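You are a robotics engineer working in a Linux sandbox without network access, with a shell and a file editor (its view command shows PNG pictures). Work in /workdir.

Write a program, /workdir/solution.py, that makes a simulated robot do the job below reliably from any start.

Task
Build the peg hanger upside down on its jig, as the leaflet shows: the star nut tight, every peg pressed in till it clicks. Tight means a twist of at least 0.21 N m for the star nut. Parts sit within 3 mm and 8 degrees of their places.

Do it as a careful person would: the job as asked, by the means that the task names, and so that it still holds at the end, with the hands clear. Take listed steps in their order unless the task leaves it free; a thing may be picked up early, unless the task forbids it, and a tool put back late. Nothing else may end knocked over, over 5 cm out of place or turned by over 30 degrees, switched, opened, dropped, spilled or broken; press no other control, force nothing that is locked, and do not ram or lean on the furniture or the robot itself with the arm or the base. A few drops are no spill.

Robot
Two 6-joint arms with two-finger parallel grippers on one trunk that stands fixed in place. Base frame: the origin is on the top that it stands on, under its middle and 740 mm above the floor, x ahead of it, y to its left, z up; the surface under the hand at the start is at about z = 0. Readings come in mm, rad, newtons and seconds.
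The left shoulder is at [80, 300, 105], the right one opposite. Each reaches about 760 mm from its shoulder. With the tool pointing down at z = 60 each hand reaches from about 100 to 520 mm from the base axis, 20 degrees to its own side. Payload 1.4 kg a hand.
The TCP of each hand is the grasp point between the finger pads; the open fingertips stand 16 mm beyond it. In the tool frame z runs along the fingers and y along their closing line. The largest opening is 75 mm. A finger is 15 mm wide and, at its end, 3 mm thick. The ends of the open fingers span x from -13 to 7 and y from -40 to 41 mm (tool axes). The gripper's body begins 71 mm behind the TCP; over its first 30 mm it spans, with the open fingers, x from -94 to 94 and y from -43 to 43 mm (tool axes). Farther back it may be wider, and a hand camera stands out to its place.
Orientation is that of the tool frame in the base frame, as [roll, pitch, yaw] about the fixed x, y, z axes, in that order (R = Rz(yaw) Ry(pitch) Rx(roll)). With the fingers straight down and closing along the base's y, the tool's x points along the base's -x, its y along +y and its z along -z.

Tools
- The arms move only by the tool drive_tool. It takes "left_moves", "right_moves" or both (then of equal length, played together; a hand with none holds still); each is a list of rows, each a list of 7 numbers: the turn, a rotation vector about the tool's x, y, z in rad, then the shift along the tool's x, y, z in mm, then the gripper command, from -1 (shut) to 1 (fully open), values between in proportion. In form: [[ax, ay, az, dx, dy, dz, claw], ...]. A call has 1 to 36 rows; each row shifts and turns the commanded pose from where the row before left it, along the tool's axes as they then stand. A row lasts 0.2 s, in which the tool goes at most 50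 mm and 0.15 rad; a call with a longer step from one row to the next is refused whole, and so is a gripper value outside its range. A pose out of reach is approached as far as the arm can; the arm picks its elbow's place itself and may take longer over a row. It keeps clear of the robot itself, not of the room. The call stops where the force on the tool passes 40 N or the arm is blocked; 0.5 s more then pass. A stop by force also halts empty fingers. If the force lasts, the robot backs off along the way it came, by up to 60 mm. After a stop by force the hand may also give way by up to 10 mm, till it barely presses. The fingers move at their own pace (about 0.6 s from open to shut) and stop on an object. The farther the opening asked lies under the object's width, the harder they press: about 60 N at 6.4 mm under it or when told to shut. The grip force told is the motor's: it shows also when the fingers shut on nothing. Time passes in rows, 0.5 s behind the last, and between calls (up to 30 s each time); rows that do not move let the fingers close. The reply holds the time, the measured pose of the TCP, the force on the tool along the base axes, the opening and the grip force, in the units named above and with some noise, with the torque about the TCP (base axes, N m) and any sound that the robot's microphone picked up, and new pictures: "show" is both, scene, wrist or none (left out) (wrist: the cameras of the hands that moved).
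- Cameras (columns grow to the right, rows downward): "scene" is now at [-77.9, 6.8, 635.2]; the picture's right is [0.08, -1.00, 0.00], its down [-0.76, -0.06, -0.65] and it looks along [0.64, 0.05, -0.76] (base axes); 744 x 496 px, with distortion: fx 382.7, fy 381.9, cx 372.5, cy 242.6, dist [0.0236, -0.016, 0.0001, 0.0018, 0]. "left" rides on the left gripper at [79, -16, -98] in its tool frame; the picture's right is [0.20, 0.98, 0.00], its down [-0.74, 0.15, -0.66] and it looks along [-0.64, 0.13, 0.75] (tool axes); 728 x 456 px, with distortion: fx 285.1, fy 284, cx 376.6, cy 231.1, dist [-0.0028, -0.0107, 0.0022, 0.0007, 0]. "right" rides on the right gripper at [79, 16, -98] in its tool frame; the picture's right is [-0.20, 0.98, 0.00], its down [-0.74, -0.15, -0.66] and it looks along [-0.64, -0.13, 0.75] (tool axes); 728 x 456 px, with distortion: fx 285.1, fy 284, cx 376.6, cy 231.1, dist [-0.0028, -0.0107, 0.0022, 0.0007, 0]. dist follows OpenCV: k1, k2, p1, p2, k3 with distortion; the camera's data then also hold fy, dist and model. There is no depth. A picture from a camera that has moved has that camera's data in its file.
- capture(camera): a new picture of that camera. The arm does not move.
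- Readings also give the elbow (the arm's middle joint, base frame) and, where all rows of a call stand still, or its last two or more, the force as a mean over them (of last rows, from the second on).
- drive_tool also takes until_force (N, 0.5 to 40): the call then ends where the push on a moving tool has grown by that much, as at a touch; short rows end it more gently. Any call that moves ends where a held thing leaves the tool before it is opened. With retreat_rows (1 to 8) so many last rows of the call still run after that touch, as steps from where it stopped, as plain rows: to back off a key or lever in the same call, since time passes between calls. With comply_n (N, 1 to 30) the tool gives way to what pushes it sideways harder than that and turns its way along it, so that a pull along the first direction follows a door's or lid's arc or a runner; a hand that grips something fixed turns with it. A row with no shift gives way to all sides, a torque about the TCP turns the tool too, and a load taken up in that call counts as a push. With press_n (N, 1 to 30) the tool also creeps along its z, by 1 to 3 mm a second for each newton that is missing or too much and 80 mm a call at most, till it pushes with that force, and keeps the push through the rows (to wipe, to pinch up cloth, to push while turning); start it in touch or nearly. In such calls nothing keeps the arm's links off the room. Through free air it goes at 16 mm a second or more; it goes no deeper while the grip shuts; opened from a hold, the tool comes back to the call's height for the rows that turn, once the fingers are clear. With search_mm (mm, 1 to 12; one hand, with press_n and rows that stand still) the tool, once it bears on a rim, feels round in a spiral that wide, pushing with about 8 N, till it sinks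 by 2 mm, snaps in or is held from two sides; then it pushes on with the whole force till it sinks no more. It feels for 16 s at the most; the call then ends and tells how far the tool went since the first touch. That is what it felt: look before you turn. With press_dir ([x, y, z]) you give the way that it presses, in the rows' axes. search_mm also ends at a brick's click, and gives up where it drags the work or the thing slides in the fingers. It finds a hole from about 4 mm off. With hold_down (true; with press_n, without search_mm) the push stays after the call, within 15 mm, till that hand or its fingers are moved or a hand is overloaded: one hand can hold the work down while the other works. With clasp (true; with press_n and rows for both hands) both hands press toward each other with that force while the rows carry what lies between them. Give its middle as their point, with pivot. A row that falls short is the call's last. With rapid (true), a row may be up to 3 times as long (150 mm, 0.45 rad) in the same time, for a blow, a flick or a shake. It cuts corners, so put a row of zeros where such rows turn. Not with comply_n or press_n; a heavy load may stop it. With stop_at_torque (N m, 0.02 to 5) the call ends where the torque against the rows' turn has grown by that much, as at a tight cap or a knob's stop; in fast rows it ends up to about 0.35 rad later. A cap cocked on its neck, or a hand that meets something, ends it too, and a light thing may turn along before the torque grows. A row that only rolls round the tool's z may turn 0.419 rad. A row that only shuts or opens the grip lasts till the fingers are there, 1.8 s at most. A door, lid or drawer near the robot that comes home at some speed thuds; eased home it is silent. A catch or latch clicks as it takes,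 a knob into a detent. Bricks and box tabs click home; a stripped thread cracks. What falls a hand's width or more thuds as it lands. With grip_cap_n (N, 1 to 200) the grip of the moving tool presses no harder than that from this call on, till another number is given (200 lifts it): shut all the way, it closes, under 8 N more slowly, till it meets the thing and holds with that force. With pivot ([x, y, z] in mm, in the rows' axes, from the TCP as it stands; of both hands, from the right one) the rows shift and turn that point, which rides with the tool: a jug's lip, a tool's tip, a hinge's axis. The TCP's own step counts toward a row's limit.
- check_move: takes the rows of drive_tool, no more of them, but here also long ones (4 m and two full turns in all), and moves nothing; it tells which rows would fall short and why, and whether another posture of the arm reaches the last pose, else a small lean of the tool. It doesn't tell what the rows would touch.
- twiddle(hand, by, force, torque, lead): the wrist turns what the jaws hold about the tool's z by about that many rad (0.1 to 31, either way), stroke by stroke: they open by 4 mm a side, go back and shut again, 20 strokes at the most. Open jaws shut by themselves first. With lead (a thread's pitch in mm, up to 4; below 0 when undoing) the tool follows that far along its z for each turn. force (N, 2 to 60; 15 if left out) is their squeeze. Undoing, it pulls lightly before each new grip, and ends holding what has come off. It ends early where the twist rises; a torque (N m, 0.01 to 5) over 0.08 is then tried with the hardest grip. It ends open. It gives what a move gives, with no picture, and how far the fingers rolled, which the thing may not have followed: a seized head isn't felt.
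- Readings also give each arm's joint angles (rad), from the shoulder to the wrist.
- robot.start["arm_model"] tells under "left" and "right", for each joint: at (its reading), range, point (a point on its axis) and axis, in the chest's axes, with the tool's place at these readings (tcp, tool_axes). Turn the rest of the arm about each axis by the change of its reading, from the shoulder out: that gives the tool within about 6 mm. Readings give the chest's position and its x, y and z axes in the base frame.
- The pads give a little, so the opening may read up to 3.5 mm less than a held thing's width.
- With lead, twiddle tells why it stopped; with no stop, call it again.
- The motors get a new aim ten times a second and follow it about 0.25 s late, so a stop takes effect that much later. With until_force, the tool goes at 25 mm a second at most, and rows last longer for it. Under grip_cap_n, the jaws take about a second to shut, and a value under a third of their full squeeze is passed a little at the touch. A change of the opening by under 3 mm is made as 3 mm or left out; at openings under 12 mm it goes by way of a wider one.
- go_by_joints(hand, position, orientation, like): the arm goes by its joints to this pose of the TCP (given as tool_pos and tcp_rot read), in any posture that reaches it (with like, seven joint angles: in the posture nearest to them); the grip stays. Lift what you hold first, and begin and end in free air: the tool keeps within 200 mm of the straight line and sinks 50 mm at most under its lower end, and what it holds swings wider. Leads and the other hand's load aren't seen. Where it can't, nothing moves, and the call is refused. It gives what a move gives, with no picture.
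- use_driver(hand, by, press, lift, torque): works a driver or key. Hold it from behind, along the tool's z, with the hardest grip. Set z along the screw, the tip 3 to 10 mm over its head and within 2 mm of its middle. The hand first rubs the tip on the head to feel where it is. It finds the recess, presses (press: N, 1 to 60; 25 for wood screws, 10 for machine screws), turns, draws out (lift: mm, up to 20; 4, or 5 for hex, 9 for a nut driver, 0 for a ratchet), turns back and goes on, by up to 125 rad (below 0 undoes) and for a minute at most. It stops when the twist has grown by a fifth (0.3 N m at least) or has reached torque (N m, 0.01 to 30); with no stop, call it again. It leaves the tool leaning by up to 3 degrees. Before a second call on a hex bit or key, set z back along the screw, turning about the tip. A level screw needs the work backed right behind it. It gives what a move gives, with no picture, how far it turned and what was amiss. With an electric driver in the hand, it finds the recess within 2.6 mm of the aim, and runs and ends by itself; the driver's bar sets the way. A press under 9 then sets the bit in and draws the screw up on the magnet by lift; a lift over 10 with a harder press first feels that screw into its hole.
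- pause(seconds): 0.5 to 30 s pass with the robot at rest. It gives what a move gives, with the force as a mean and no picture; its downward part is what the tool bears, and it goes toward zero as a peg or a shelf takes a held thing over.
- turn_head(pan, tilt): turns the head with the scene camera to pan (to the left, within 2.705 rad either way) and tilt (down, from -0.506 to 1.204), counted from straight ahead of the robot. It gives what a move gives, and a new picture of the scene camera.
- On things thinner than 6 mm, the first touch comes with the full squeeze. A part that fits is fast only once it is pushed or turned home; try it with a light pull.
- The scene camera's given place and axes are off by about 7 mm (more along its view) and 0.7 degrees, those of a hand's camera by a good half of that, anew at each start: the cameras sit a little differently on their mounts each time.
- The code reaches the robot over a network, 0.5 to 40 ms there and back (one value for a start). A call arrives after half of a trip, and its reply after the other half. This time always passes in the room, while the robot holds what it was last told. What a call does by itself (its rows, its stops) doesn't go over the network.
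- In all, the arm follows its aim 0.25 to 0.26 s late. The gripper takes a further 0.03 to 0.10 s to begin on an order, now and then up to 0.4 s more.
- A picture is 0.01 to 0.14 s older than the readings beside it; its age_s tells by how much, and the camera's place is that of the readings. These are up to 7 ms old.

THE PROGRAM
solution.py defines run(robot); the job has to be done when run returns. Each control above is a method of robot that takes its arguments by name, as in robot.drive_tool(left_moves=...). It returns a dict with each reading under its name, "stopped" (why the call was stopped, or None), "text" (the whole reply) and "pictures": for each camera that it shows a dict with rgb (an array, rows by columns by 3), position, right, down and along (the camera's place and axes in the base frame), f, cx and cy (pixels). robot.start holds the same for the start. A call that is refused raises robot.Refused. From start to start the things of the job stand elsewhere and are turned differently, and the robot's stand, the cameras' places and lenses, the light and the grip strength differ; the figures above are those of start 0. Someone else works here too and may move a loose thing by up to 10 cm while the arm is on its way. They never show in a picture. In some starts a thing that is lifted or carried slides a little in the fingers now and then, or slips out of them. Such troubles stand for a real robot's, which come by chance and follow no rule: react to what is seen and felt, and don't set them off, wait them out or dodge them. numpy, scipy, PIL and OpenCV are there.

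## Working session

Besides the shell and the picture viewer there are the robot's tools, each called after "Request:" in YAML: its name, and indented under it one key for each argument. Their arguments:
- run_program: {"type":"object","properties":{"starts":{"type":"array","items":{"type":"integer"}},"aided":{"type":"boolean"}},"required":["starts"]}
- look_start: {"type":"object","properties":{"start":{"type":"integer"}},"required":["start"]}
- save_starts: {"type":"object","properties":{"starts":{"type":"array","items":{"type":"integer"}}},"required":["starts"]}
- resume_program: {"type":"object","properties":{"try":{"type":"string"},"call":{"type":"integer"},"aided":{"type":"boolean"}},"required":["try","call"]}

Start 0 reads:
t: 0.0
left_tool_pos: [393.8, 296.6, 110.8]
left_tcp_rot: [-3.138, -0.04, 3.142]
left_force: [0.8, -0.3, 0.4]
left_moment: [0.02, 0.02, -0.01]
left_finger_gap: 75.0
left_grasp_force: 0.1
left_joint angles: [0.007, 0.45, 0.0, 1.335, 1.395, 1.567, 0.009]
left_elbow: [194.9, 299.0, 342.9]
right_tool_pos: [395.8, -296.5, 118.3]
right_tcp_rot: [3.137, -0.045, 3.14]
right_force: [-0.1, -0.4, 0.2]
right_moment: [0.02, 0.01, 0.02]
right_finger_gap: 75.0
right_grasp_force: 0.0
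right_joint angles: [0.007, 0.466, 0.0, 1.283, 1.438, 1.566, 0.009]
right_elbow: [199.1, -298.9, 340.9]
chest position: [-0.1, 0.0, 105.0]
chest axes: [[1.0, 0.0, 0.0], [0.0, 1.0, 0.0], [0.0, 0.0, 1.0]]
head pan, tilt: [0.082, 0.869]
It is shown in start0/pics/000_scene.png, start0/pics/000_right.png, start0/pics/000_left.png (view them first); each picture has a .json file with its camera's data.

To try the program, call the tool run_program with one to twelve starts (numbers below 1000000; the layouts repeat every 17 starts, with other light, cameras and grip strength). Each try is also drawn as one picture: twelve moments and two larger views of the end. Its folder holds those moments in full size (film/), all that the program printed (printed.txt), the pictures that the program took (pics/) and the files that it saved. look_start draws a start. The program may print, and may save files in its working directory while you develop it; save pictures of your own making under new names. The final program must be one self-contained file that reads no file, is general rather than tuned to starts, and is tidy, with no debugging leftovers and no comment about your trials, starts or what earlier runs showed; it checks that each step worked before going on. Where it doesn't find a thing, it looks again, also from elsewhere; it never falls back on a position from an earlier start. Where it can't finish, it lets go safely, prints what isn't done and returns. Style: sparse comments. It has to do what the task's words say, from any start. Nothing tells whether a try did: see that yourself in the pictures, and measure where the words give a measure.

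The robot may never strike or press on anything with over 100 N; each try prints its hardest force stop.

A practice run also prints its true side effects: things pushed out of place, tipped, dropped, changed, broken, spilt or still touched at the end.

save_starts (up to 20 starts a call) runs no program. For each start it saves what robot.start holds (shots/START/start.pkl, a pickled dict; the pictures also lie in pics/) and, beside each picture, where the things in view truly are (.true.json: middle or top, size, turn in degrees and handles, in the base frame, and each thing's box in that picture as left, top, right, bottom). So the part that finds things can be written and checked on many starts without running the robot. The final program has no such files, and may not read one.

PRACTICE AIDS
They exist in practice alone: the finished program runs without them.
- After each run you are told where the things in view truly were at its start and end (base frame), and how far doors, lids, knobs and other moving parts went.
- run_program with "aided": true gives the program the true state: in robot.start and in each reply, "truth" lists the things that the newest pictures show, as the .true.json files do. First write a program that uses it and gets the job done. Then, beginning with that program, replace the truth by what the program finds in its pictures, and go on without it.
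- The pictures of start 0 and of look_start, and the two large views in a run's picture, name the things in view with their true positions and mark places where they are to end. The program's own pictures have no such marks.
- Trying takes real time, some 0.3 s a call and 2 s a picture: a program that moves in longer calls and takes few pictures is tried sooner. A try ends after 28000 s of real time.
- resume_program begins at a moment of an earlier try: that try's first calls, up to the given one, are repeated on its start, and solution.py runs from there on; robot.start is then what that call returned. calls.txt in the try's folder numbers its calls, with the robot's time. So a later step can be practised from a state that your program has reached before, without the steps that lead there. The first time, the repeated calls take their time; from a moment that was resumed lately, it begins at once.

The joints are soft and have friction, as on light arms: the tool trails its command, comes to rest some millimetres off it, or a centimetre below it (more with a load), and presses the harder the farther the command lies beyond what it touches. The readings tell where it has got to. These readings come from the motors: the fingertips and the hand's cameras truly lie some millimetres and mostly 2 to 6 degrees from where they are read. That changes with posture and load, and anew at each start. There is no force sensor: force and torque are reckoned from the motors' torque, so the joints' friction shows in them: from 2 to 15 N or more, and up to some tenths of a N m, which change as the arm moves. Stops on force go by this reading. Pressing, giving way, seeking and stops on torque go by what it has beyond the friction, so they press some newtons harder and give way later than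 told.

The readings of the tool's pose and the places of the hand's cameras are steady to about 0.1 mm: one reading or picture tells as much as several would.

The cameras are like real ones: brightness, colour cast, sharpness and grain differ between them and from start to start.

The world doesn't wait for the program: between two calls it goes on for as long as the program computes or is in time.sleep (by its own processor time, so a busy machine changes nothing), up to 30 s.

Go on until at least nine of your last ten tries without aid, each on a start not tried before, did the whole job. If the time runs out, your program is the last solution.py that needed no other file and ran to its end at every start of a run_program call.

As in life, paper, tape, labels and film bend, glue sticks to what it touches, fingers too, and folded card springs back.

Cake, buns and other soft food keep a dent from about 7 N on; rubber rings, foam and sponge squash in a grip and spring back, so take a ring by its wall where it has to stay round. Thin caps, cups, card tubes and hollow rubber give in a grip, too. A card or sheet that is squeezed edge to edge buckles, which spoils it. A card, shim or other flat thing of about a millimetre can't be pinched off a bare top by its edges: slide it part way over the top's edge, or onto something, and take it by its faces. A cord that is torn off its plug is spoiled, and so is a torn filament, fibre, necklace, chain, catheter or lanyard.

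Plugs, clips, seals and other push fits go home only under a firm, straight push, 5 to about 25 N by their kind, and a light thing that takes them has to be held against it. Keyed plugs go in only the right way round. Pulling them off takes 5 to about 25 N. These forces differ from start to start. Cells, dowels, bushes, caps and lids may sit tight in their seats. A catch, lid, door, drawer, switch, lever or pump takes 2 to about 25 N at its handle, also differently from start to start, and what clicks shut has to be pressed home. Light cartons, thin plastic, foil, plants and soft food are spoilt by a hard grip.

```bash
cd /workdir; ls -laR . | head -50; cat start0/pics/*.json; nproc; free -g; python3 -V
```

```text
.:
total 16
drwxr-xr-x  4 agent agent 4096 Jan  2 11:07 .
drwxr-xr-x 22 root  root  4096 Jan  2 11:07 ..
drwxr-xr-x  2 agent agent 4096 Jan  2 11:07 pics
drwxr-xr-x  3 agent agent 4096 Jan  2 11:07 start0

./pics:
total 8
drwxr-xr-x 2 agent agent 4096 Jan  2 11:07 .
drwxr-xr-x 4 agent agent 4096 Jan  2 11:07 ..

./start0:
total 12
drwxr-xr-x 3 agent agent 4096 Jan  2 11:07 .
drwxr-xr-x 4 agent agent 4096 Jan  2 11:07 ..
drwxr-xr-x 2 agent agent 4096 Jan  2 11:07 pics

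./start0/pics:
total 1264
drwxr-xr-x 2 agent agent   4096 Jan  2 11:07 .
drwxr-xr-x 3 agent agent   4096 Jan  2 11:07 ..
-rw-r--r-- 1 agent agent    273 Jan  1  1970 000_left.json
-rw-r--r-- 1 agent agent 405372 Jan  1  1970 000_left.png
-rw-r--r-- 1 agent agent    277 Jan  1  1970 000_right.json
-rw-r--r-- 1 agent agent 312709 Jan  1  1970 000_right.png
-rw-r--r-- 1 agent agent    269 Jan  1  1970 000_scene.json
-rw-r--r-- 1 agent agent 551247 Jan  1  1970 000_scene.png
{"position": [319.2, 281.4, 211.9], "right": [-0.2032, 0.9791, 0.0039], "down": [0.763, 0.1558, 0.6274], "along": [0.6137, 0.1304, -0.7786], "f": 285.1, "cx": 376.6, "cy": 231.1, "fy": 284.0, "dist": [-0.0028, -0.0107, 0.0022, 0.0007, 0], "model": "radial", "age_s": 0.029}{"position": [320.6, -281.1, 220.8], "right": [0.2042, 0.9789, -0.0051], "down": [0.7664, -0.1566, 0.6229], "along": [0.6089, -0.1311, -0.7823], "f": 285.1, "cx": 376.6, "cy": 231.1, "fy": 284.0, "dist": [-0.0028, -0.0107, 0.0022, 0.0007, 0], "model": "radial", "age_s": 0.032}{"position": [-77.9, 6.8, 635.2], "right": [0.0825, -0.9966, 0.0], "down": [-0.7611, -0.063, -0.6455], "along": [0.6433, 0.0532, -0.7637], "f": 382.7, "cx": 372.5, "cy": 242.6, "fy": 381.9, "dist": [0.0236, -0.016, 0.0001, 0.0018, 0], "model": "radial", "age_s": 0.023}2
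               total        used        free      shared  buff/cache   available
Mem:               3           0           3           0           0           3
Swap:              0           0           0
Python 3.13.15
```

View /workdir/start0/pics/000_scene.png

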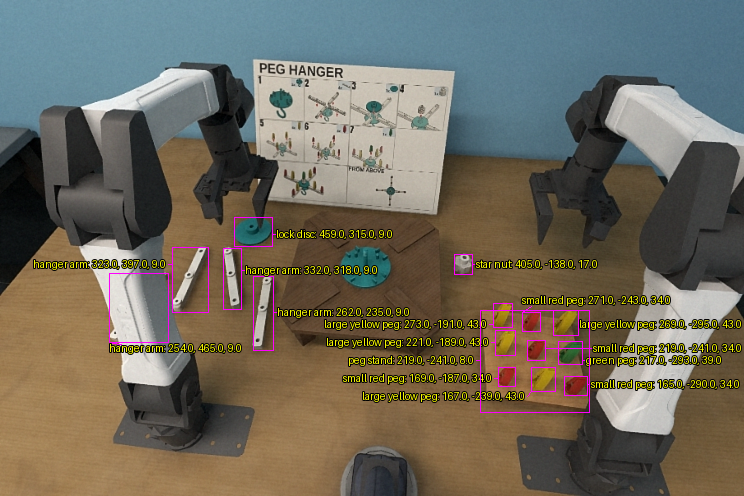

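View /workdir/start0/pics/000_right.png

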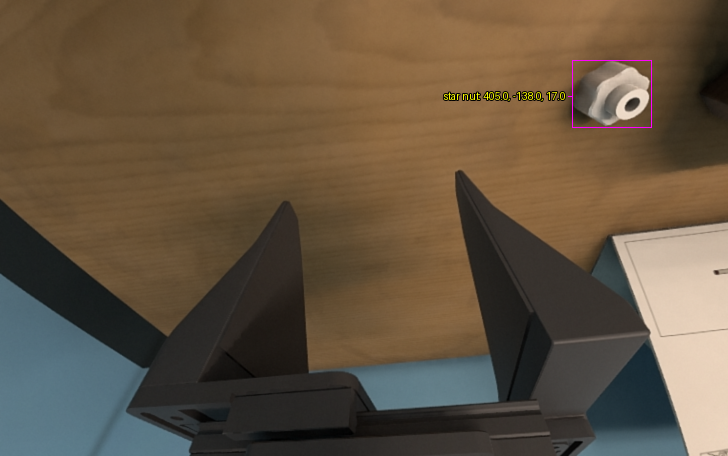

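View /workdir/start0/pics/000_left.png

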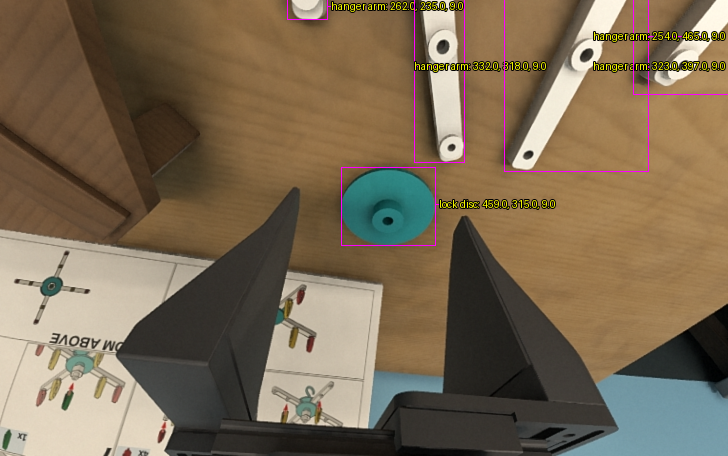

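Request:
save_starts:
  starts: [0,1,2,3,4,5,6,7,8,9,10,11,12,13,14,15,16]

```text
shots/0: start.pkl, pics/000_scene.true.json, pics/000_right.true.json, pics/000_left.true.json
shots/1: start.pkl, pics/000_scene.true.json, pics/000_right.true.json, pics/000_left.true.json
shots/2: start.pkl, pics/000_scene.true.json, pics/000_right.true.json, pics/000_left.true.json
shots/3: start.pkl, pics/000_scene.true.json, pics/000_right.true.json, pics/000_left.true.json
shots/4: start.pkl, pics/000_scene.true.json, pics/000_right.true.json, pics/000_left.true.json
shots/5: start.pkl, pics/000_scene.true.json, pics/000_right.true.json, pics/000_left.true.json
shots/6: start.pkl, pics/000_scene.true.json, pics/000_right.true.json, pics/000_left.true.json
shots/7: start.pkl, pics/000_scene.true.json, pics/000_right.true.json, pics/000_left.true.json
shots/8: start.pkl, pics/000_scene.true.json, pics/000_right.true.json, pics/000_left.true.json
shots/9: start.pkl, pics/000_scene.true.json, pics/000_right.true.json, pics/000_left.true.json
shots/10: start.pkl, pics/000_scene.true.json, pics/000_right.true.json, pics/000_left.true.json
shots/11: start.pkl, pics/000_scene.true.json, pics/000_right.true.json, pics/000_left.true.json
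shots/12: start.pkl, pics/000_scene.true.json, pics/000_right.true.json, pics/000_left.true.json
shots/13: start.pkl, pics/000_scene.true.json, pics/000_right.true.json, pics/000_left.true.json
shots/14: start.pkl, pics/000_scene.true.json, pics/000_right.true.json, pics/000_left.true.json
shots/15: start.pkl, pics/000_scene.true.json, pics/000_right.true.json, pics/000_left.true.json
shots/16: start.pkl, pics/000_scene.true.json, pics/000_right.true.json, pics/000_left.true.json
```

```bash
cd /workdir; ls -R shots | head -40; cat shots/0/pics/*scene*.true.json; pip list 2>/dev/null
```

```text
shots:
0
1
10
11
12
13
14
15
16
2
3
4
5
6
7
8
9

shots/0:
pics
start.pkl

shots/0/pics:
000_left.json
000_left.png
000_left.true.json
000_right.json
000_right.png
000_right.true.json
000_scene.json
000_scene.png
000_scene.true.json

shots/1:
pics
start.pkl

shots/1/pics:
000_left.json
{"time_s": 0.0, "things": [{"name": "hanger arm", "centre": [262.0, 235.0, 9.0], "size": [146.0, 16.0, 18.0], "yaw": 8.0, "tilt": 0, "foot_top_z": [0.0, 18.0], "box": [253, 276, 273, 350]}, {"name": "hanger arm", "centre": [332.0, 318.0, 9.0], "size": [146.0, 16.0, 18.0], "yaw": 25.0, "tilt": 0, "foot_top_z": [0.0, 18.0], "box": [223, 248, 241, 309]}, {"name": "hanger arm", "centre": [323.0, 397.0, 9.0], "size": [146.0, 16.0, 18.0], "yaw": -178.0, "tilt": 0, "foot_top_z": [0.0, 18.0], "box": [172, 247, 208, 312]}, {"name": "hanger arm", "centre": [254.0, 465.0, 9.0], "size": [146.0, 16.0, 18.0], "yaw": -10.0, "tilt": 0, "foot_top_z": [0.0, 18.0], "box": [109, 273, 168, 342]}, {"name": "lock disc", "centre": [459.0, 315.0, 9.0], "size": [80.0, 80.0, 18.0], "yaw": -89.0, "tilt": 0, "foot_top_z": [0.0, 18.0], "box": [234, 217, 272, 246]}, {"name": "large yellow peg", "centre": [167.0, -239.0, 43.0],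 "size": [15.0, 18.0, 75.0], "yaw": -92.0, "tilt": 0, "foot_top_z": [5.0, 80.0], "box": [531, 367, 555, 391]}, {"name": "small red peg", "centre": [169.0, -187.0, 34.0], "size": [15.0, 18.0, 59.0], "yaw": -92.0, "tilt": 0, "foot_top_z": [5.0, 64.0], "box": [498, 367, 515, 386]}, {"name": "large yellow peg", "centre": [221.0, -189.0, 43.0], "size": [15.0, 18.0, 75.0], "yaw": -92.0, "tilt": 0, "foot_top_z": [5.0, 80.0], "box": [495, 330, 515, 355]}, {"name": "small red peg", "centre": [165.0, -290.0, 34.0], "size": [15.0, 18.0, 59.0], "yaw": -92.0, "tilt": 0, "foot_top_z": [5.0, 64.0], "box": [564, 376, 587, 395]}, {"name": "large yellow peg", "centre": [273.0, -191.0, 43.0], "size": [15.0, 18.0, 75.0], "yaw": -92.0, "tilt": 0, "foot_top_z": [5.0, 80.0], "box": [493, 303, 512, 327]}, {"name": "small red peg", "centre": [219.0, -241.0, 34.0], "size": [15.0, 18.0, 59.0], "yaw": -92.0, "tilt": 0, "foot_top_z": [5.0, 64.0], "box": [527, 340, 545, 360]}, {"name": "large yellow peg", "centre": [269.0, -295.0, 43.0], "size": [15.0, 18.0, 75.0], "yaw": -92.0, "tilt": 0, "foot_top_z": [5.0, 80.0], "box": [553, 310, 578, 335]}, {"name": "small red peg", "centre": [271.0, -243.0, 34.0], "size": [15.0, 18.0, 59.0], "yaw": -92.0, "tilt": 0, "foot_top_z": [5.0, 64.0], "box": [522, 312, 540, 331]}, {"name": "star nut", "centre": [405.0, -138.0, 17.0], "size": [33.0, 33.0, 33.0], "yaw": -66.0, "tilt": 0, "foot_top_z": [0.0, 33.0], "box": [454, 254, 472, 274]}, {"name": "green peg", "centre": [217.0, -293.0, 39.0], "size": [15.0, 18.0, 67.0], "yaw": -92.0, "tilt": 0, "foot_top_z": [5.0, 72.0], "box": [558, 341, 582, 364]}, {"name": "peg stand", "centre": [219.0, -241.0, 8.0], "size": [156.0, 156.0, 15.0], "yaw": -92.0, "tilt": 0, "foot_top_z": [0.0, 15.0], "box": [480, 310, 589, 412]}]}
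```

```bash
cd /workdir; python3 -c "
import pickle, numpy as np
s=pickle.load(open('shots/0/start.pkl','rb'))
for k,v in s.items():
    if k=='pictures':
        for c,p in v.items(): print(c,{a:(b if a!='rgb' else b.shape) for a,b in p.items()})
    else: print(k,':',v)
"
python3 -c "
import cv2,scipy,numpy,PIL;print(cv2.__version__,scipy.__version__,numpy.__version__,PIL.__version__)
try:
  import matplotlib;print(matplotlib.__version__)
except Exception as e: print(e)
"; which gcc g++ cc
python3 -c "
import cv2,numpy as np
ims=[cv2.imread(f'shots/{i}/pics/000_scene.png') for i in range(17)]
print([i.shape for i in ims])
ims=[cv2.resize(i,(744,496)) for i in ims]
for k in range(3):
    s=ims[k*6:k*6+6]
    while len(s)<6: s.append(np.zeros_like(ims[0]))
    cv2.imwrite(f'/tmp/m{k}.png',np.vstack([np.hstack(s[0:2]),np.hstack(s[2:4]),np.hstack(s[4:6])]))
"
```

```text
stopped : None
text : t: 0.0
left_tool_pos: [393.8, 296.6, 110.8]
left_tcp_rot: [-3.138, -0.04, 3.142]
left_force: [0.8, -0.3, 0.4]
left_moment: [0.02, 0.02, -0.01]
left_finger_gap: 75.0
left_grasp_force: 0.1
left_joint angles: [0.007, 0.45, 0.0, 1.335, 1.395, 1.567, 0.009]
left_elbow: [194.9, 299.0, 342.9]
right_tool_pos: [395.8, -296.5, 118.3]
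right_tcp_rot: [3.137, -0.045, 3.14]
right_force: [-0.1, -0.4, 0.2]
right_moment: [0.02, 0.01, 0.02]
right_finger_gap: 75.0
right_grasp_force: 0.0
right_joint angles: [0.007, 0.466, 0.0, 1.283, 1.438, 1.566, 0.009]
right_elbow: [199.1, -298.9, 340.9]
chest position: [-0.1, 0.0, 105.0]
chest axes: [[1.0, 0.0, 0.0], [0.0, 1.0, 0.0], [0.0, 0.0, 1.0]]
head pan, tilt: [0.082, 0.869]
t : 0.0
left_tool_pos : [393.8, 296.6, 110.8]
left_tcp_rot : [-3.138, -0.04, 3.142]
left_force : [0.8, -0.3, 0.4]
left_moment : [0.02, 0.02, -0.01]
left_finger_gap : 75.0
left_grasp_force : 0.1
left_joint angles : [0.007, 0.45, 0.0, 1.335, 1.395, 1.567, 0.009]
left_elbow : [194.9, 299.0, 342.9]
right_tool_pos : [395.8, -296.5, 118.3]
right_tcp_rot : [3.137, -0.045, 3.14]
right_force : [-0.1, -0.4, 0.2]
right_moment : [0.02, 0.01, 0.02]
right_finger_gap : 75.0
right_grasp_force : 0.0
right_joint angles : [0.007, 0.466, 0.0, 1.283, 1.438, 1.566, 0.009]
right_elbow : [199.1, -298.9, 340.9]
chest position : [-0.1, 0.0, 105.0]
chest axes : [[1.0, 0.0, 0.0], [0.0, 1.0, 0.0], [0.0, 0.0, 1.0]]
head pan, tilt : [0.082, 0.869]
scene {'position': array([-77.9,   6.8, 635.2]), 'right': array([ 0.0825, -0.9966,  0.    ]), 'down': array([-0.7611, -0.063 , -0.6455]), 'along': array([ 0.6433,  0.0532, -0.7637]), 'f': 382.7, 'cx': 372.5, 'cy': 242.6, 'fy': 381.9, 'dist': array([ 0.0236, -0.016 ,  0.0001,  0.0018,  0.    ]), 'model': 'radial', 'age_s': 0.023, 'rgb': (496, 744, 3)}
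right {'position': array([ 320.6, -281.1,  220.8]), 'right': array([ 0.2042,  0.9789, -0.0051]), 'down': array([ 0.7664, -0.1566,  0.6229]), 'along': array([ 0.6089, -0.1311, -0.7823]), 'f': 285.1, 'cx': 376.6, 'cy': 231.1, 'fy': 284.0, 'dist': array([-0.0028, -0.0107,  0.0022,  0.0007,  0.    ]), 'model': 'radial', 'age_s': 0.032, 'rgb': (456, 728, 3)}
left {'position': array([319.2, 281.4, 211.9]), 'right': array([-0.2032,  0.9791,  0.0039]), 'down': array([0.763 , 0.1558, 0.6274]), 'along': array([ 0.6137,  0.1304, -0.7786]), 'f': 285.1, 'cx': 376.6, 'cy': 231.1, 'fy': 284.0, 'dist': array([-0.0028, -0.0107,  0.0022,  0.0007,  0.    ]), 'model': 'radial', 'age_s': 0.029, 'rgb': (456, 728, 3)}
arm_model : {'left': {'at': [0.00733, 0.45064, 0.0, 1.33535, 1.39487, 1.56731, 0.00785], 'range': [[-2.58309, 3.01942], [-1.53589, 2.05949], [0.0, 0.0], [0.03491, 3.05433], [-1.53589, 1.53589], [0.03491, 3.10669], [-2.05949, 2.05949]], 'point': [[60.0, 300.0, -40.9], [80.0, 299.8, 0.0], [80.0, 299.8, 0.0], [195.0, 299.0, 237.7], [447.1, 297.1, 244.0], [483.7, 296.9, 168.5], [442.8, 297.0, 134.8]], 'axis': [[0.0, 0.0, -1.0], [0.0074, 1.0, 0.0], [0.0, 0.0, 0.0], [0.0074, 1.0, 0.0], [0.0074, 1.0, 0.0], [0.9992, -0.0074, -0.0393], [0.0393, 0.0032, 0.9992]], 'slides': [False, False, False, False, False, False, False], 'tcp': [393.7, 296.6, 5.6], 'tool_axes': [[-0.9992, -0.0005, 0.0393], [-0.0006, 1.0, -0.0032], [-0.0393, -0.0032, -0.9992]]}, 'right': {'at': [0.00663, 0.466, 0.0, 1.28299, 1.4378, 1.56608, 0.00785], 'range': [[-2.58309, 3.01942], [-1.53589, 2.05949], [0.0, 0.0], [0.03491, 3.05433], [-1.53589, 1.53589], [0.03491, 3.10669], [-2.05949, 2.05949]], 'point': [[60.0, -300.0, -40.9], [80.0, -299.8, 0.0], [80.0, -299.8, 0.0], [198.6, -299.1, 235.9], [450.4, -297.4, 251.5], [486.5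, -297.2, 175.8], [445.4, -297.3, 142.3]], 'axis': [[0.0, 0.0, 1.0], [-0.0066, 1.0, 0.0], [0.0, 0.0, 0.0], [-0.0066, 1.0, 0.0], [-0.0066, 1.0, 0.0], [-0.999, -0.0066, 0.0452], [-0.0452, 0.0045, -0.999]], 'slides': [False, False, False, False, False, False, False], 'tcp': [395.6, -296.6, 13.4], 'tool_axes': [[-0.999, 0.0013, 0.0452], [0.0015, 1.0, 0.0044], [-0.0452, 0.0045, -0.999]]}}
4.12.0 1.16.1 2.3.5 12.3.0
No module named 'matplotlib'
[(496, 744, 3), (496, 744, 3), (496, 744, 3), (496, 744, 3), (496, 744, 3), (496, 744, 3), (496, 744, 3), (496, 744, 3), (496, 744, 3), (496, 744, 3), (496, 744, 3), (496, 744, 3), (496, 744, 3), (496, 744, 3), (496, 744, 3), (496, 744, 3), (496, 744, 3)]which: no gcc in (/usr/local/sbin:/usr/local/bin:/usr/sbin:/usr/bin:/sbin:/bin)
which: no g++ in (/usr/local/sbin:/usr/local/bin:/usr/sbin:/usr/bin:/sbin:/bin)
which: no cc in (/usr/local/sbin:/usr/local/bin:/usr/sbin:/usr/bin:/sbin:/bin)
```

View /tmp/m0.png

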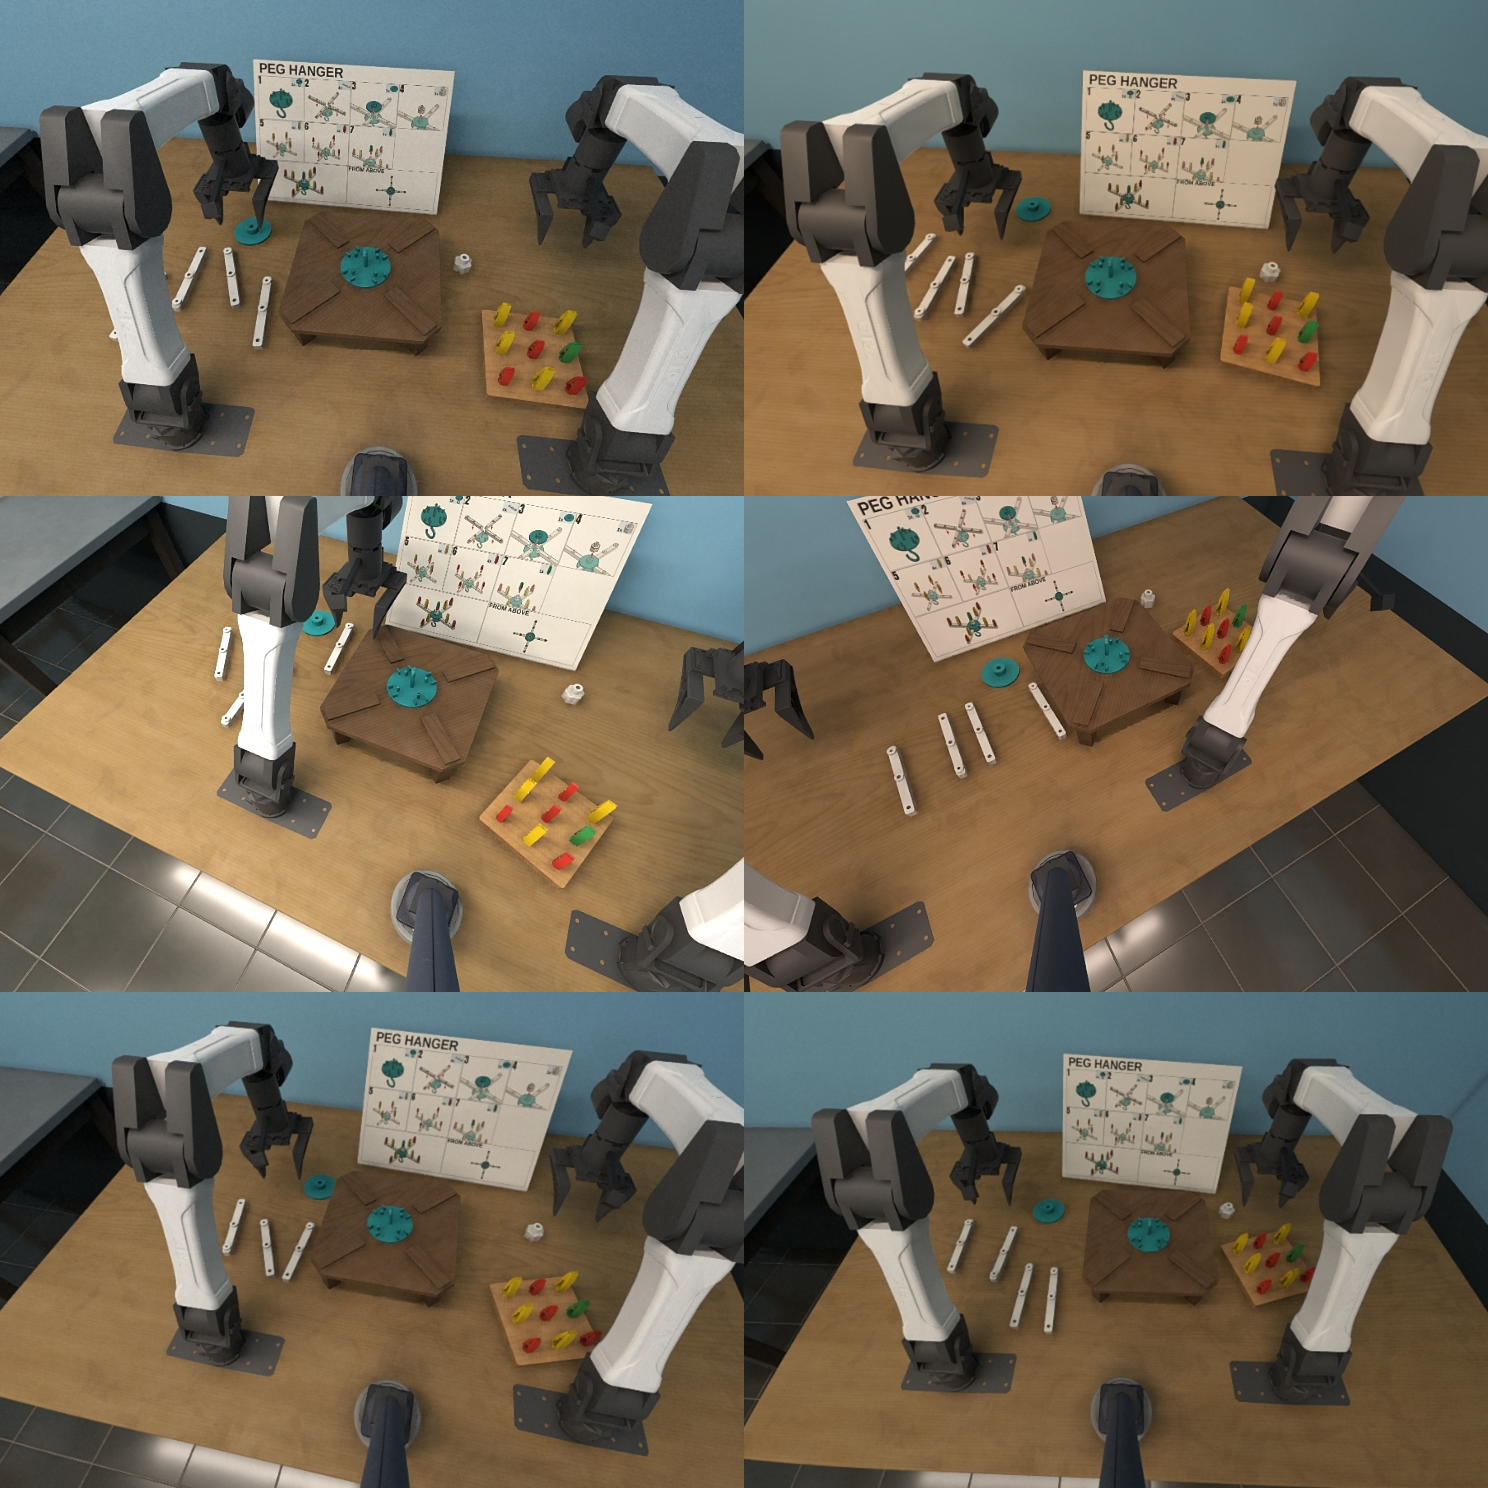

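View /tmp/m1.png

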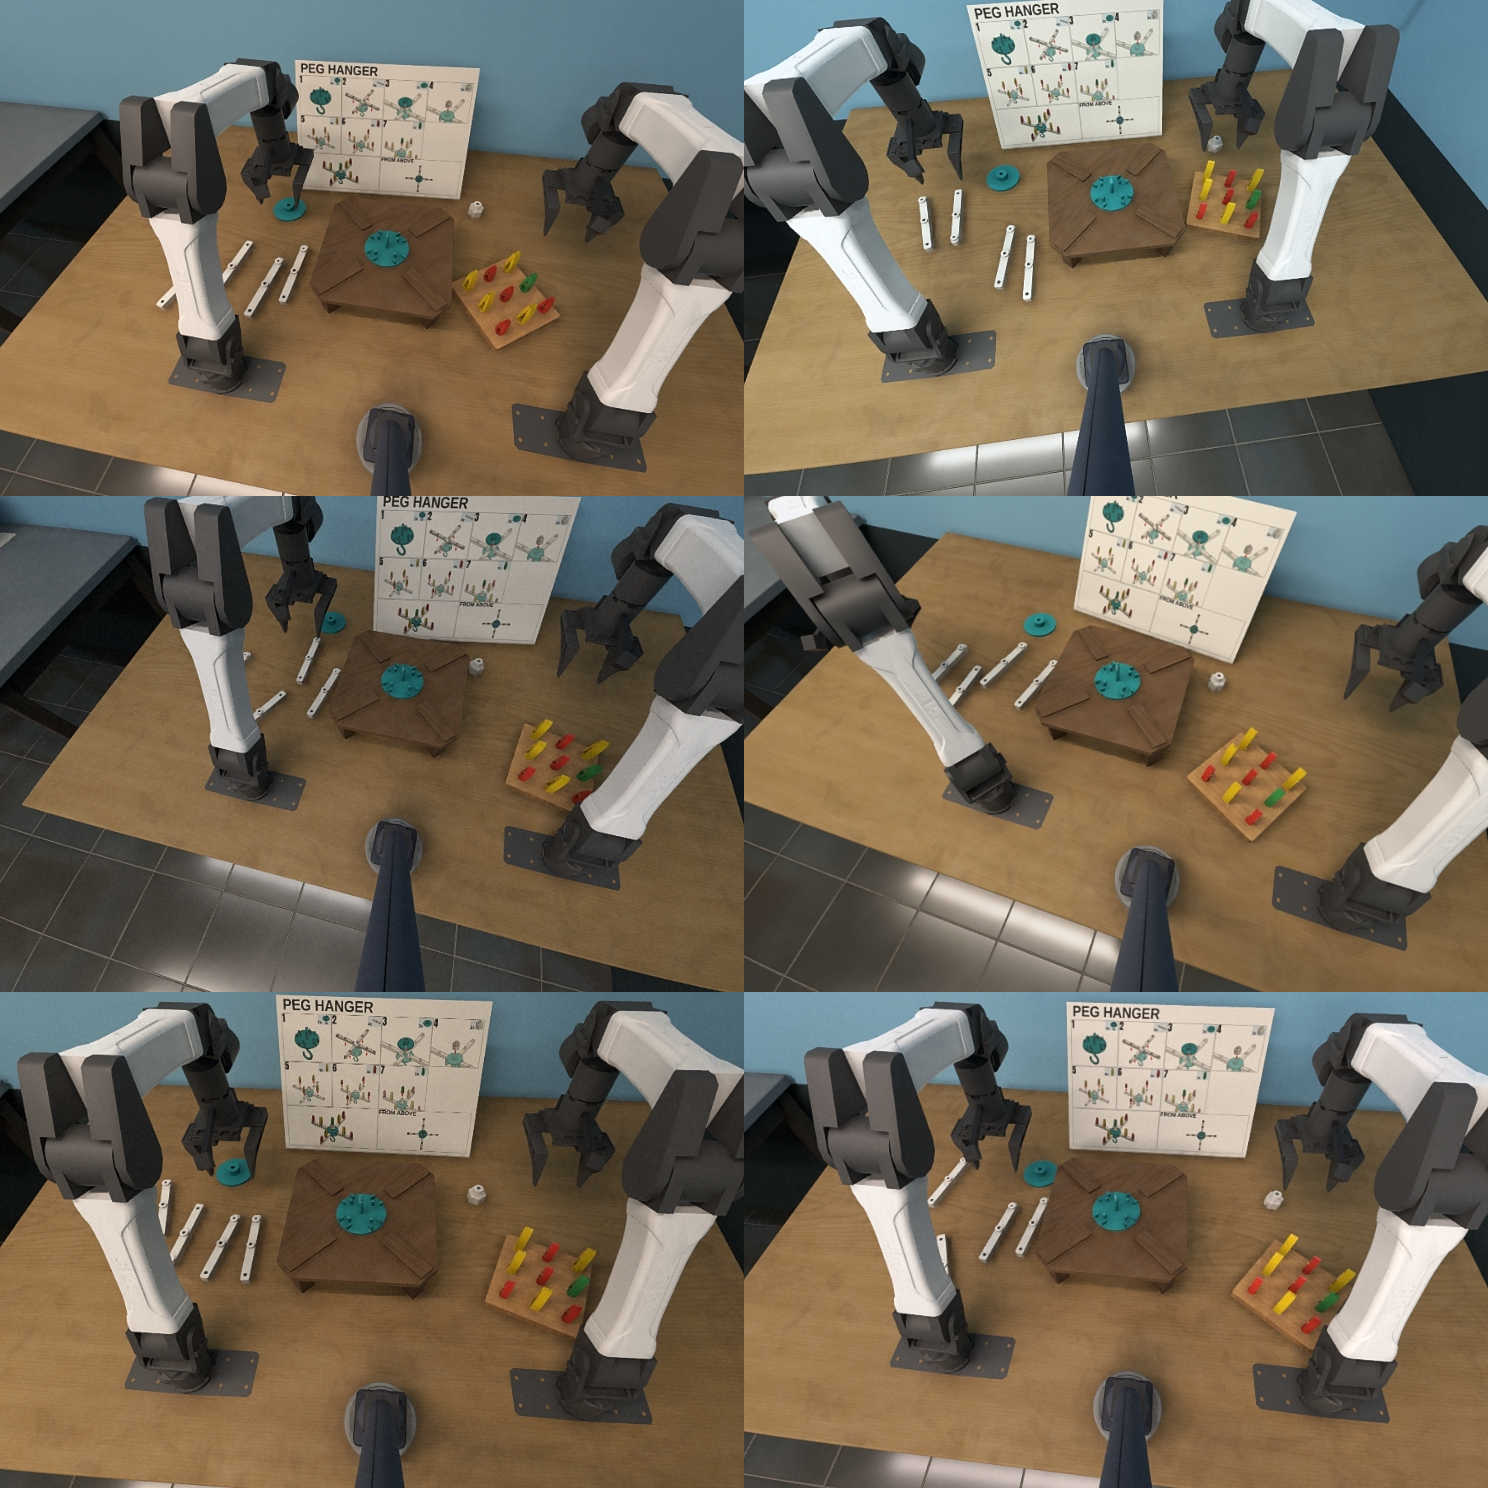

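View /tmp/m2.png

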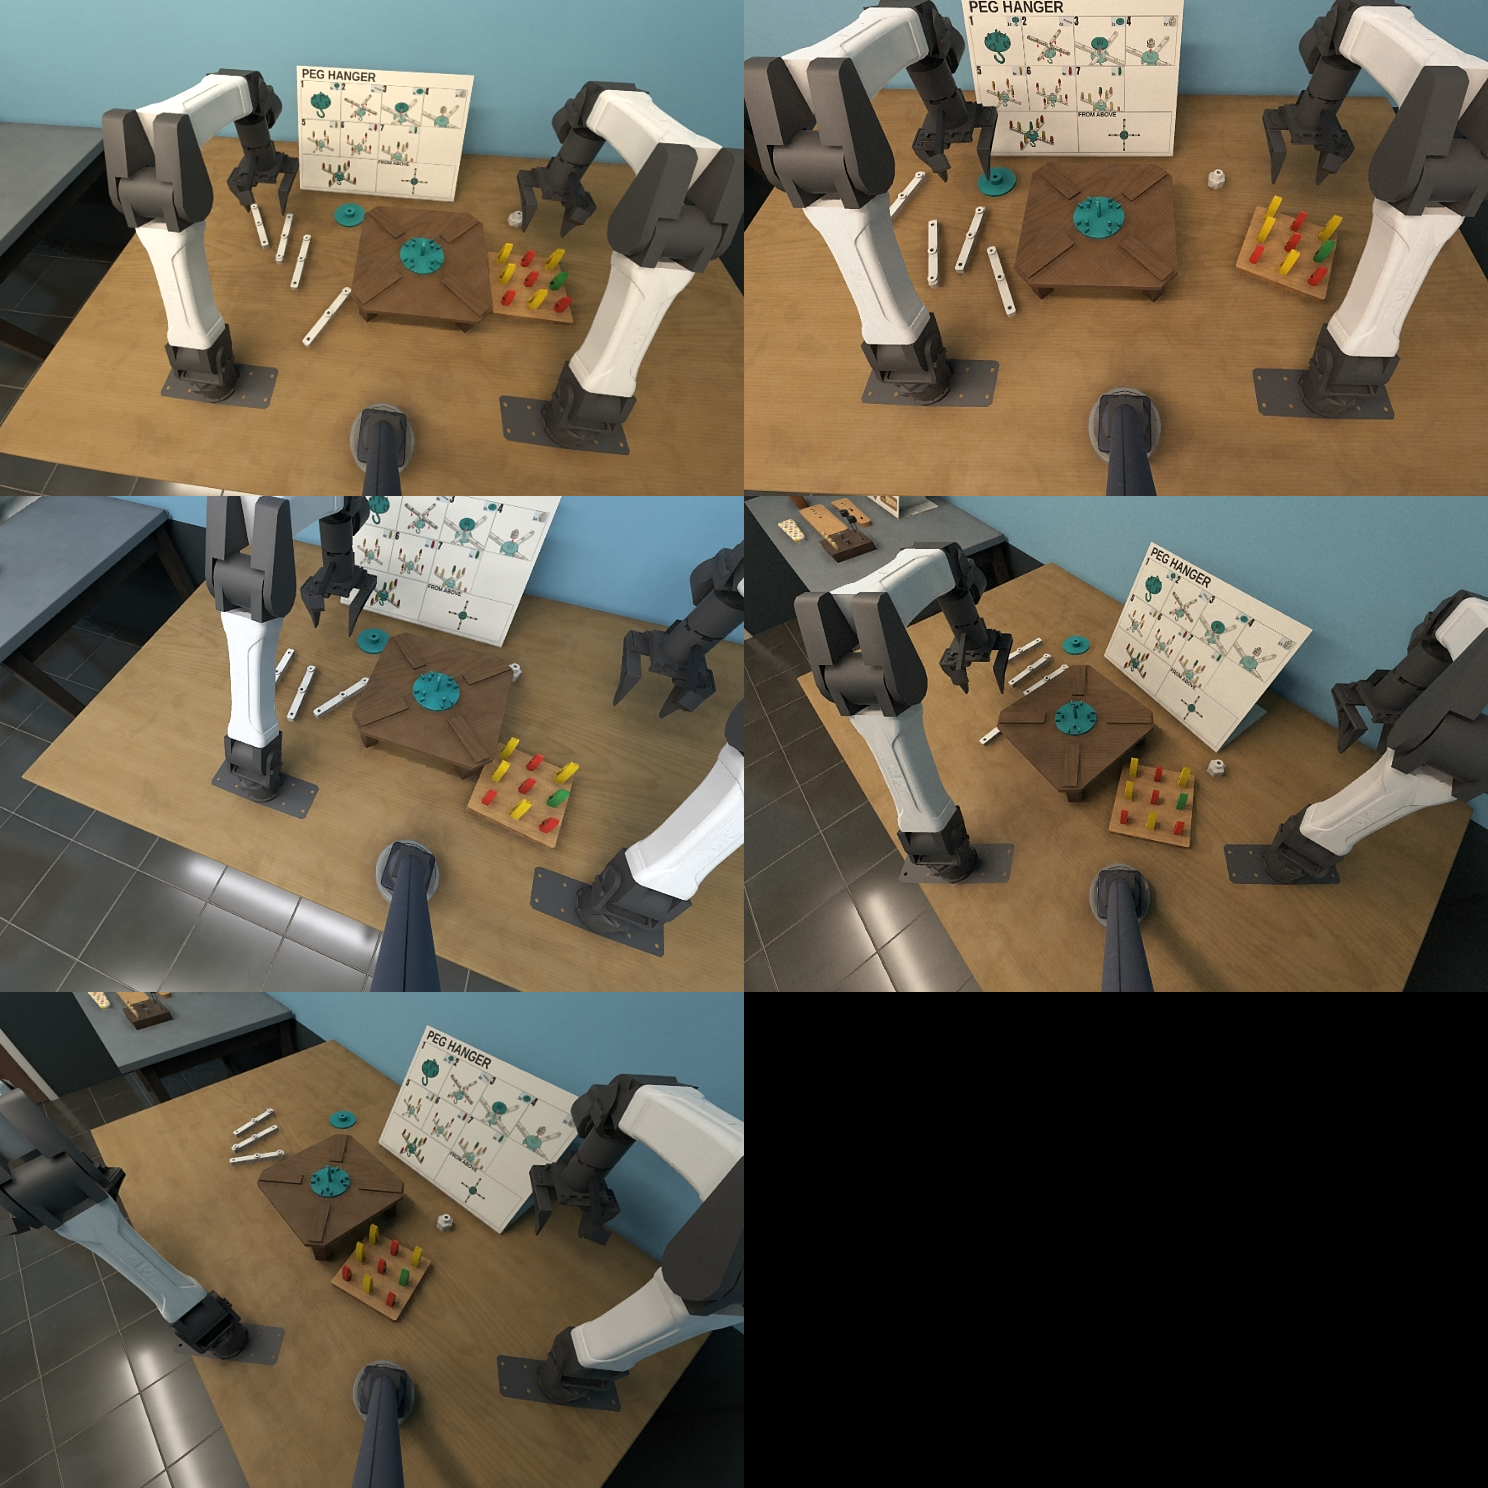

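```bash
cd /workdir; python3 -c "
import pickle, numpy as np, json,glob
for i in range(17):
    s=pickle.load(open(f'shots/{i}/start.pkl','rb'))
    print(i,'L',s['left_tool_pos'],'R',s['right_tool_pos'],'head',s['head pan, tilt'],'chest',s['chest position'], 'f',[ (c,round(p['f'])) for c,p in s['pictures'].items()], s['pictures']['scene']['position'])
    th={}
    for f in glob.glob(f'shots/{i}/pics/*.true.json'):
        for t in json.load(open(f))['things']:
            th[(t['name'],tuple(t['centre']))]=t
    print('   ',[(k[0][:7],[int(x) for x in k[1][:2]],int(t['yaw'])) for k,t in sorted(th.items()) if 'peg' not in k[0] or 'stand' in k[0] or 'green' in k[0]])
"
```

```text
0 L [393.8, 296.6, 110.8] R [395.8, -296.5, 118.3] head [0.082, 0.869] chest [-0.1, 0.0, 105.0] f [('scene', 383), ('right', 285), ('left', 285)] [-77.9   6.8 635.2]
    [('green p', [217, -293], -92), ('hanger ', [254, 465], -10), ('hanger ', [262, 235], 8), ('hanger ', [323, 397], -178), ('hanger ', [332, 318], 25), ('lock di', [459, 315], -89), ('peg sta', [219, -241], -92), ('star nu', [405, -138], -66)]
1 L [395.3, 296.9, 109.9] R [397.5, -296.0, 117.5] head [0.086, 0.852] chest [-0.1, 0.1, 104.9] f [('scene', 392), ('right', 285), ('left', 285)] [-76.8   7.2 636.7]
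    [('green p', [269, -283], -102), ('hanger ', [280, 257], -30), ('hanger ', [333, 390], 175), ('hanger ', [345, 337], 10), ('hanger ', [392, 463], -14), ('lock di', [567, 253], -100), ('peg sta', [280, -232], -102), ('star nu', [413, -256], -87)]
2 L [398.7, 295.5, 113.3] R [397.1, -296.6, 117.4] head [0.415, 1.028] chest [0.1, 0.0, 105.0] f [('scene', 383), ('right', 285), ('left', 285)] [-94.   29.1 622.8]
    [('green p', [193, -182], -111), ('hanger ', [223, 468], -178), ('hanger ', [261, 424], -1), ('hanger ', [307, 577], 27), ('hanger ', [422, 352], 6), ('hanger ', [320, 150], -45), ('lock di', [475, 436], -106), ('star nu', [492, -132], -81)]
3 L [397.8, 296.4, 109.4] R [187.2, -629.0, 117.4] head [-0.504, 1.073] chest [0.1, -0.0, 104.9] f [('scene', 355), ('right', 285), ('left', 285)] [-99.7 -33.2 619.7]
    [('green p', [313, -582], -80), ('hanger ', [308, 180], 0), ('hanger ', [319, -109], 2), ('hanger ', [334, 24], -1), ('hanger ', [334, 79], 178), ('lock di', [460, -62], -110), ('peg sta', [304, -530], -80), ('star nu', [491, -453], -107)]
4 L [395.9, 296.0, 108.2] R [398.2, -296.5, 115.8] head [0.197, 0.962] chest [0.0, 0.1, 105.0] f [('scene', 350), ('right', 285), ('left', 285)] [-84.8  15.1 627.9]
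    [('green p', [234, -306], -72), ('hanger ', [271, 300], 26), ('hanger ', [276, 231], -4), ('hanger ', [303, 484], 23), ('hanger ', [311, 391], -170), ('lock di', [466, 240], -64), ('peg sta', [219, -256], -72), ('star nu', [418, -255], -73)]
5 L [393.6, 296.9, 110.2] R [396.9, -296.7, 117.4] head [0.014, 0.939] chest [0.0, -0.2, 105.1] f [('scene', 324), ('right', 285), ('left', 285)] [-81.8   1.1 629.6]
    [('green p', [315, -370], -72), ('hanger ', [208, 150], 3), ('hanger ', [216, 213], -3), ('hanger ', [319, 277], 174), ('hanger ', [338, 383], 0), ('lock di', [454, 196], -90), ('peg sta', [299, -320], -72), ('star nu', [459, -256], -108)]
6 L [395.4, 296.6, 109.9] R [396.7, -296.5, 118.0] head [0.162, 0.916] chest [-0.0, -0.1, 105.2] f [('scene', 340), ('right', 285), ('left', 285)] [-81.4  12.8 631.4]
    [('green p', [318, -239], -55), ('hanger ', [229, 466], -17), ('hanger ', [240, 293], -9), ('hanger ', [273, 380], 170), ('hanger ', [281, 243], -3), ('lock di', [466, 314], -110), ('peg sta', [288, -196], -55), ('star nu', [532, -146], -79)]
7 L [396.3, 296.6, 109.1] R [397.3, -297.2, 117.0] head [-0.126, 1.065] chest [0.0, -0.1, 105.1] f [('scene', 323), ('right', 285), ('left', 285)] [-91.1  -8.7 620.3]
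    [('green p', [297, -356], -111), ('hanger ', [216, 136], -3), ('hanger ', [248, 187], -9), ('hanger ', [356, 367], 13), ('hanger ', [364, 300], -177), ('lock di', [469, 203], -119), ('peg sta', [316, -307], -111), ('star nu', [498, -335], -64)]
8 L [397.1, 296.9, 108.3] R [397.4, -296.3, 115.9] head [0.222, 1.089] chest [-0.1, 0.1, 105.0] f [('scene', 302), ('right', 285), ('left', 285)] [-94.1  14.9 618.6]
    [('green p', [221, -338], -103), ('hanger ', [221, 354], 153), ('hanger ', [311, 229], -11), ('hanger ', [312, 477], -21), ('hanger ', [397, 297], 0), ('lock di', [542, 284], -115), ('peg sta', [233, -287], -103), ('star nu', [465, -114], -110)]
9 L [223.6, 614.6, 110.5] R [396.7, -296.4, 117.9] head [0.302, 1.052] chest [0.0, 0.1, 105.0] f [('scene', 355), ('right', 285), ('left', 285)] [-92.8  21.  621.1]
    [('green p', [195, -175], -123), ('hanger ', [253, 484], 177), ('hanger ', [302, 554], -8), ('hanger ', [322, 336], -12), ('hanger ', [352, 430], -15), ('lock di', [501, 410], -89), ('peg sta', [223, -131], -123), ('star nu', [445, -40], -128)]
10 L [393.4, 296.4, 109.3] R [397.7, -296.4, 116.2] head [0.061, 0.967] chest [0.1, -0.0, 105.1] f [('scene', 387), ('right', 285), ('left', 285)] [-83.8   4.6 627.4]
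    [('green p', [226, -319], -112), ('hanger ', [289, 316], -10), ('hanger ', [290, 259], 4), ('hanger ', [310, 393], 174), ('hanger ', [374, 459], 15), ('lock di', [484, 345], -86), ('peg sta', [245, -271], -112), ('star nu', [442, -178], -112)]
11 L [395.8, 296.5, 109.8] R [397.2, -297.0, 117.2] head [0.096, 0.99] chest [0.0, 0.0, 105.0] f [('scene', 366), ('right', 285), ('left', 285)] [-85.5   7.2 625.7]
    [('green p', [199, -322], -127), ('hanger ', [215, 372], -156), ('hanger ', [306, 289], -11), ('hanger ', [326, 223], -9), ('hanger ', [427, 439], -14), ('lock di', [476, 241], -97), ('peg sta', [230, -281], -127), ('star nu', [442, -276], -97)]
12 L [396.8, 296.5, 109.2] R [397.5, -296.5, 116.4] head [0.112, 0.911] chest [-0.0, -0.1, 105.0] f [('scene', 325), ('right', 285), ('left', 285)] [-80.6   8.9 631.6]
    [('green p', [322, -336], -92), ('hanger ', [207, 128], -27), ('hanger ', [333, 216], 1), ('hanger ', [396, 273], -175), ('hanger ', [427, 346], 30), ('lock di', [492, 129], -98), ('peg sta', [323, -284], -92), ('star nu', [516, -292], -53)]
13 L [396.4, 296.3, 110.0] R [397.2, -296.5, 117.9] head [0.037, 0.984] chest [0.1, 0.1, 105.0] f [('scene', 391), ('right', 285), ('left', 285)] [-84.9   2.7 626.1]
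    [('green p', [292, -346], -114), ('hanger ', [237, 224], 25), ('hanger ', [291, 360], -164), ('hanger ', [325, 297], -4), ('hanger ', [417, 458], -16), ('lock di', [475, 279], -59), ('peg sta', [312, -299], -114), ('star nu', [485, -187], -66)]
14 L [396.7, 296.1, 106.9] R [396.9, -296.6, 117.9] head [0.347, 1.052] chest [0.0, 0.1, 105.2] f [('scene', 350), ('right', 285), ('left', 285)] [-93.8  23.9 621.1]
    [('green p', [209, -207], -98), ('hanger ', [279, 327], 7), ('hanger ', [298, 239], -30), ('hanger ', [306, 401], -178), ('hanger ', [376, 467], 15), ('lock di', [483, 237], -74), ('peg sta', [216, -155], -98), ('star nu', [492, -91], -82)]
15 L [397.6, 296.4, 114.3] R [237.5, -462.3, 124.1] head [0.01, 0.981] chest [-0.1, 0.1, 105.1] f [('scene', 314), ('right', 285), ('left', 285)] [-84.6   0.8 626.3]
    [('green p', [166, -122], -102), ('hanger ', [377, 271], -39), ('hanger ', [523, 191], -44), ('hanger ', [563, 241], -39), ('hanger ', [636, 281], 136), ('hanger ', [332, 92], -90), ('lock di', [674, 125], -131), ('star nu', [257, -214], -144)]
16 L [211.5, 620.1, 111.9] R [302.9, -297.1, 125.4] head [0.12, 0.977] chest [0.1, -0.1, 105.1] f [('scene', 322), ('right', 285), ('left', 285)] [-85.    9.2 626.6]
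    [('green p', [211, -20], -115), ('hanger ', [481, 301], -68), ('hanger ', [542, 402], -70), ('hanger ', [618, 433], 140), ('hanger ', [687, 460], -32), ('leaflet', [579, -139], -132), ('lock di', [739, 201], -132), ('star nu', [379, -105], -131)]
```

Request:
look_start:
  start: 16

```text
t: 0.0
left_tool_pos: [211.5, 620.1, 111.9]
left_tcp_rot: [3.126, -0.002, -3.138]
left_force: [0.3, -0.2, 0.0]
left_moment: [0.0, -0.04, 0.01]
left_finger_gap: 75.0
left_grasp_force: 0.1
left_joint angles: [-1.019, 0.387, 0.0, 1.414, 1.328, 1.581, -1.016]
left_elbow: [123.1, 402.0, 349.0]
right_tool_pos: [302.9, -297.1, 125.4]
right_tcp_rot: [3.138, -0.038, 3.14]
right_force: [0.7, 0.3, 0.3]
right_moment: [0.03, 0.0, 0.02]
right_finger_gap: 75.0
right_grasp_force: 0.1
right_joint angles: [0.007, 0.091, 0.0, 1.737, 1.353, 1.567, 0.009]
right_elbow: [103.7, -300.0, 368.0]
chest position: [0.1, -0.1, 105.1]
chest axes: [[1.0, 0.0, 0.0], [0.0, 1.0, 0.0], [0.0, 0.0, 1.0]]
head pan, tilt: [0.12, 0.977]
pictures: runs/002_start16/pics/000_scene.png, runs/002_start16/pics/000_right.png, runs/002_start16/pics/000_left.png
```

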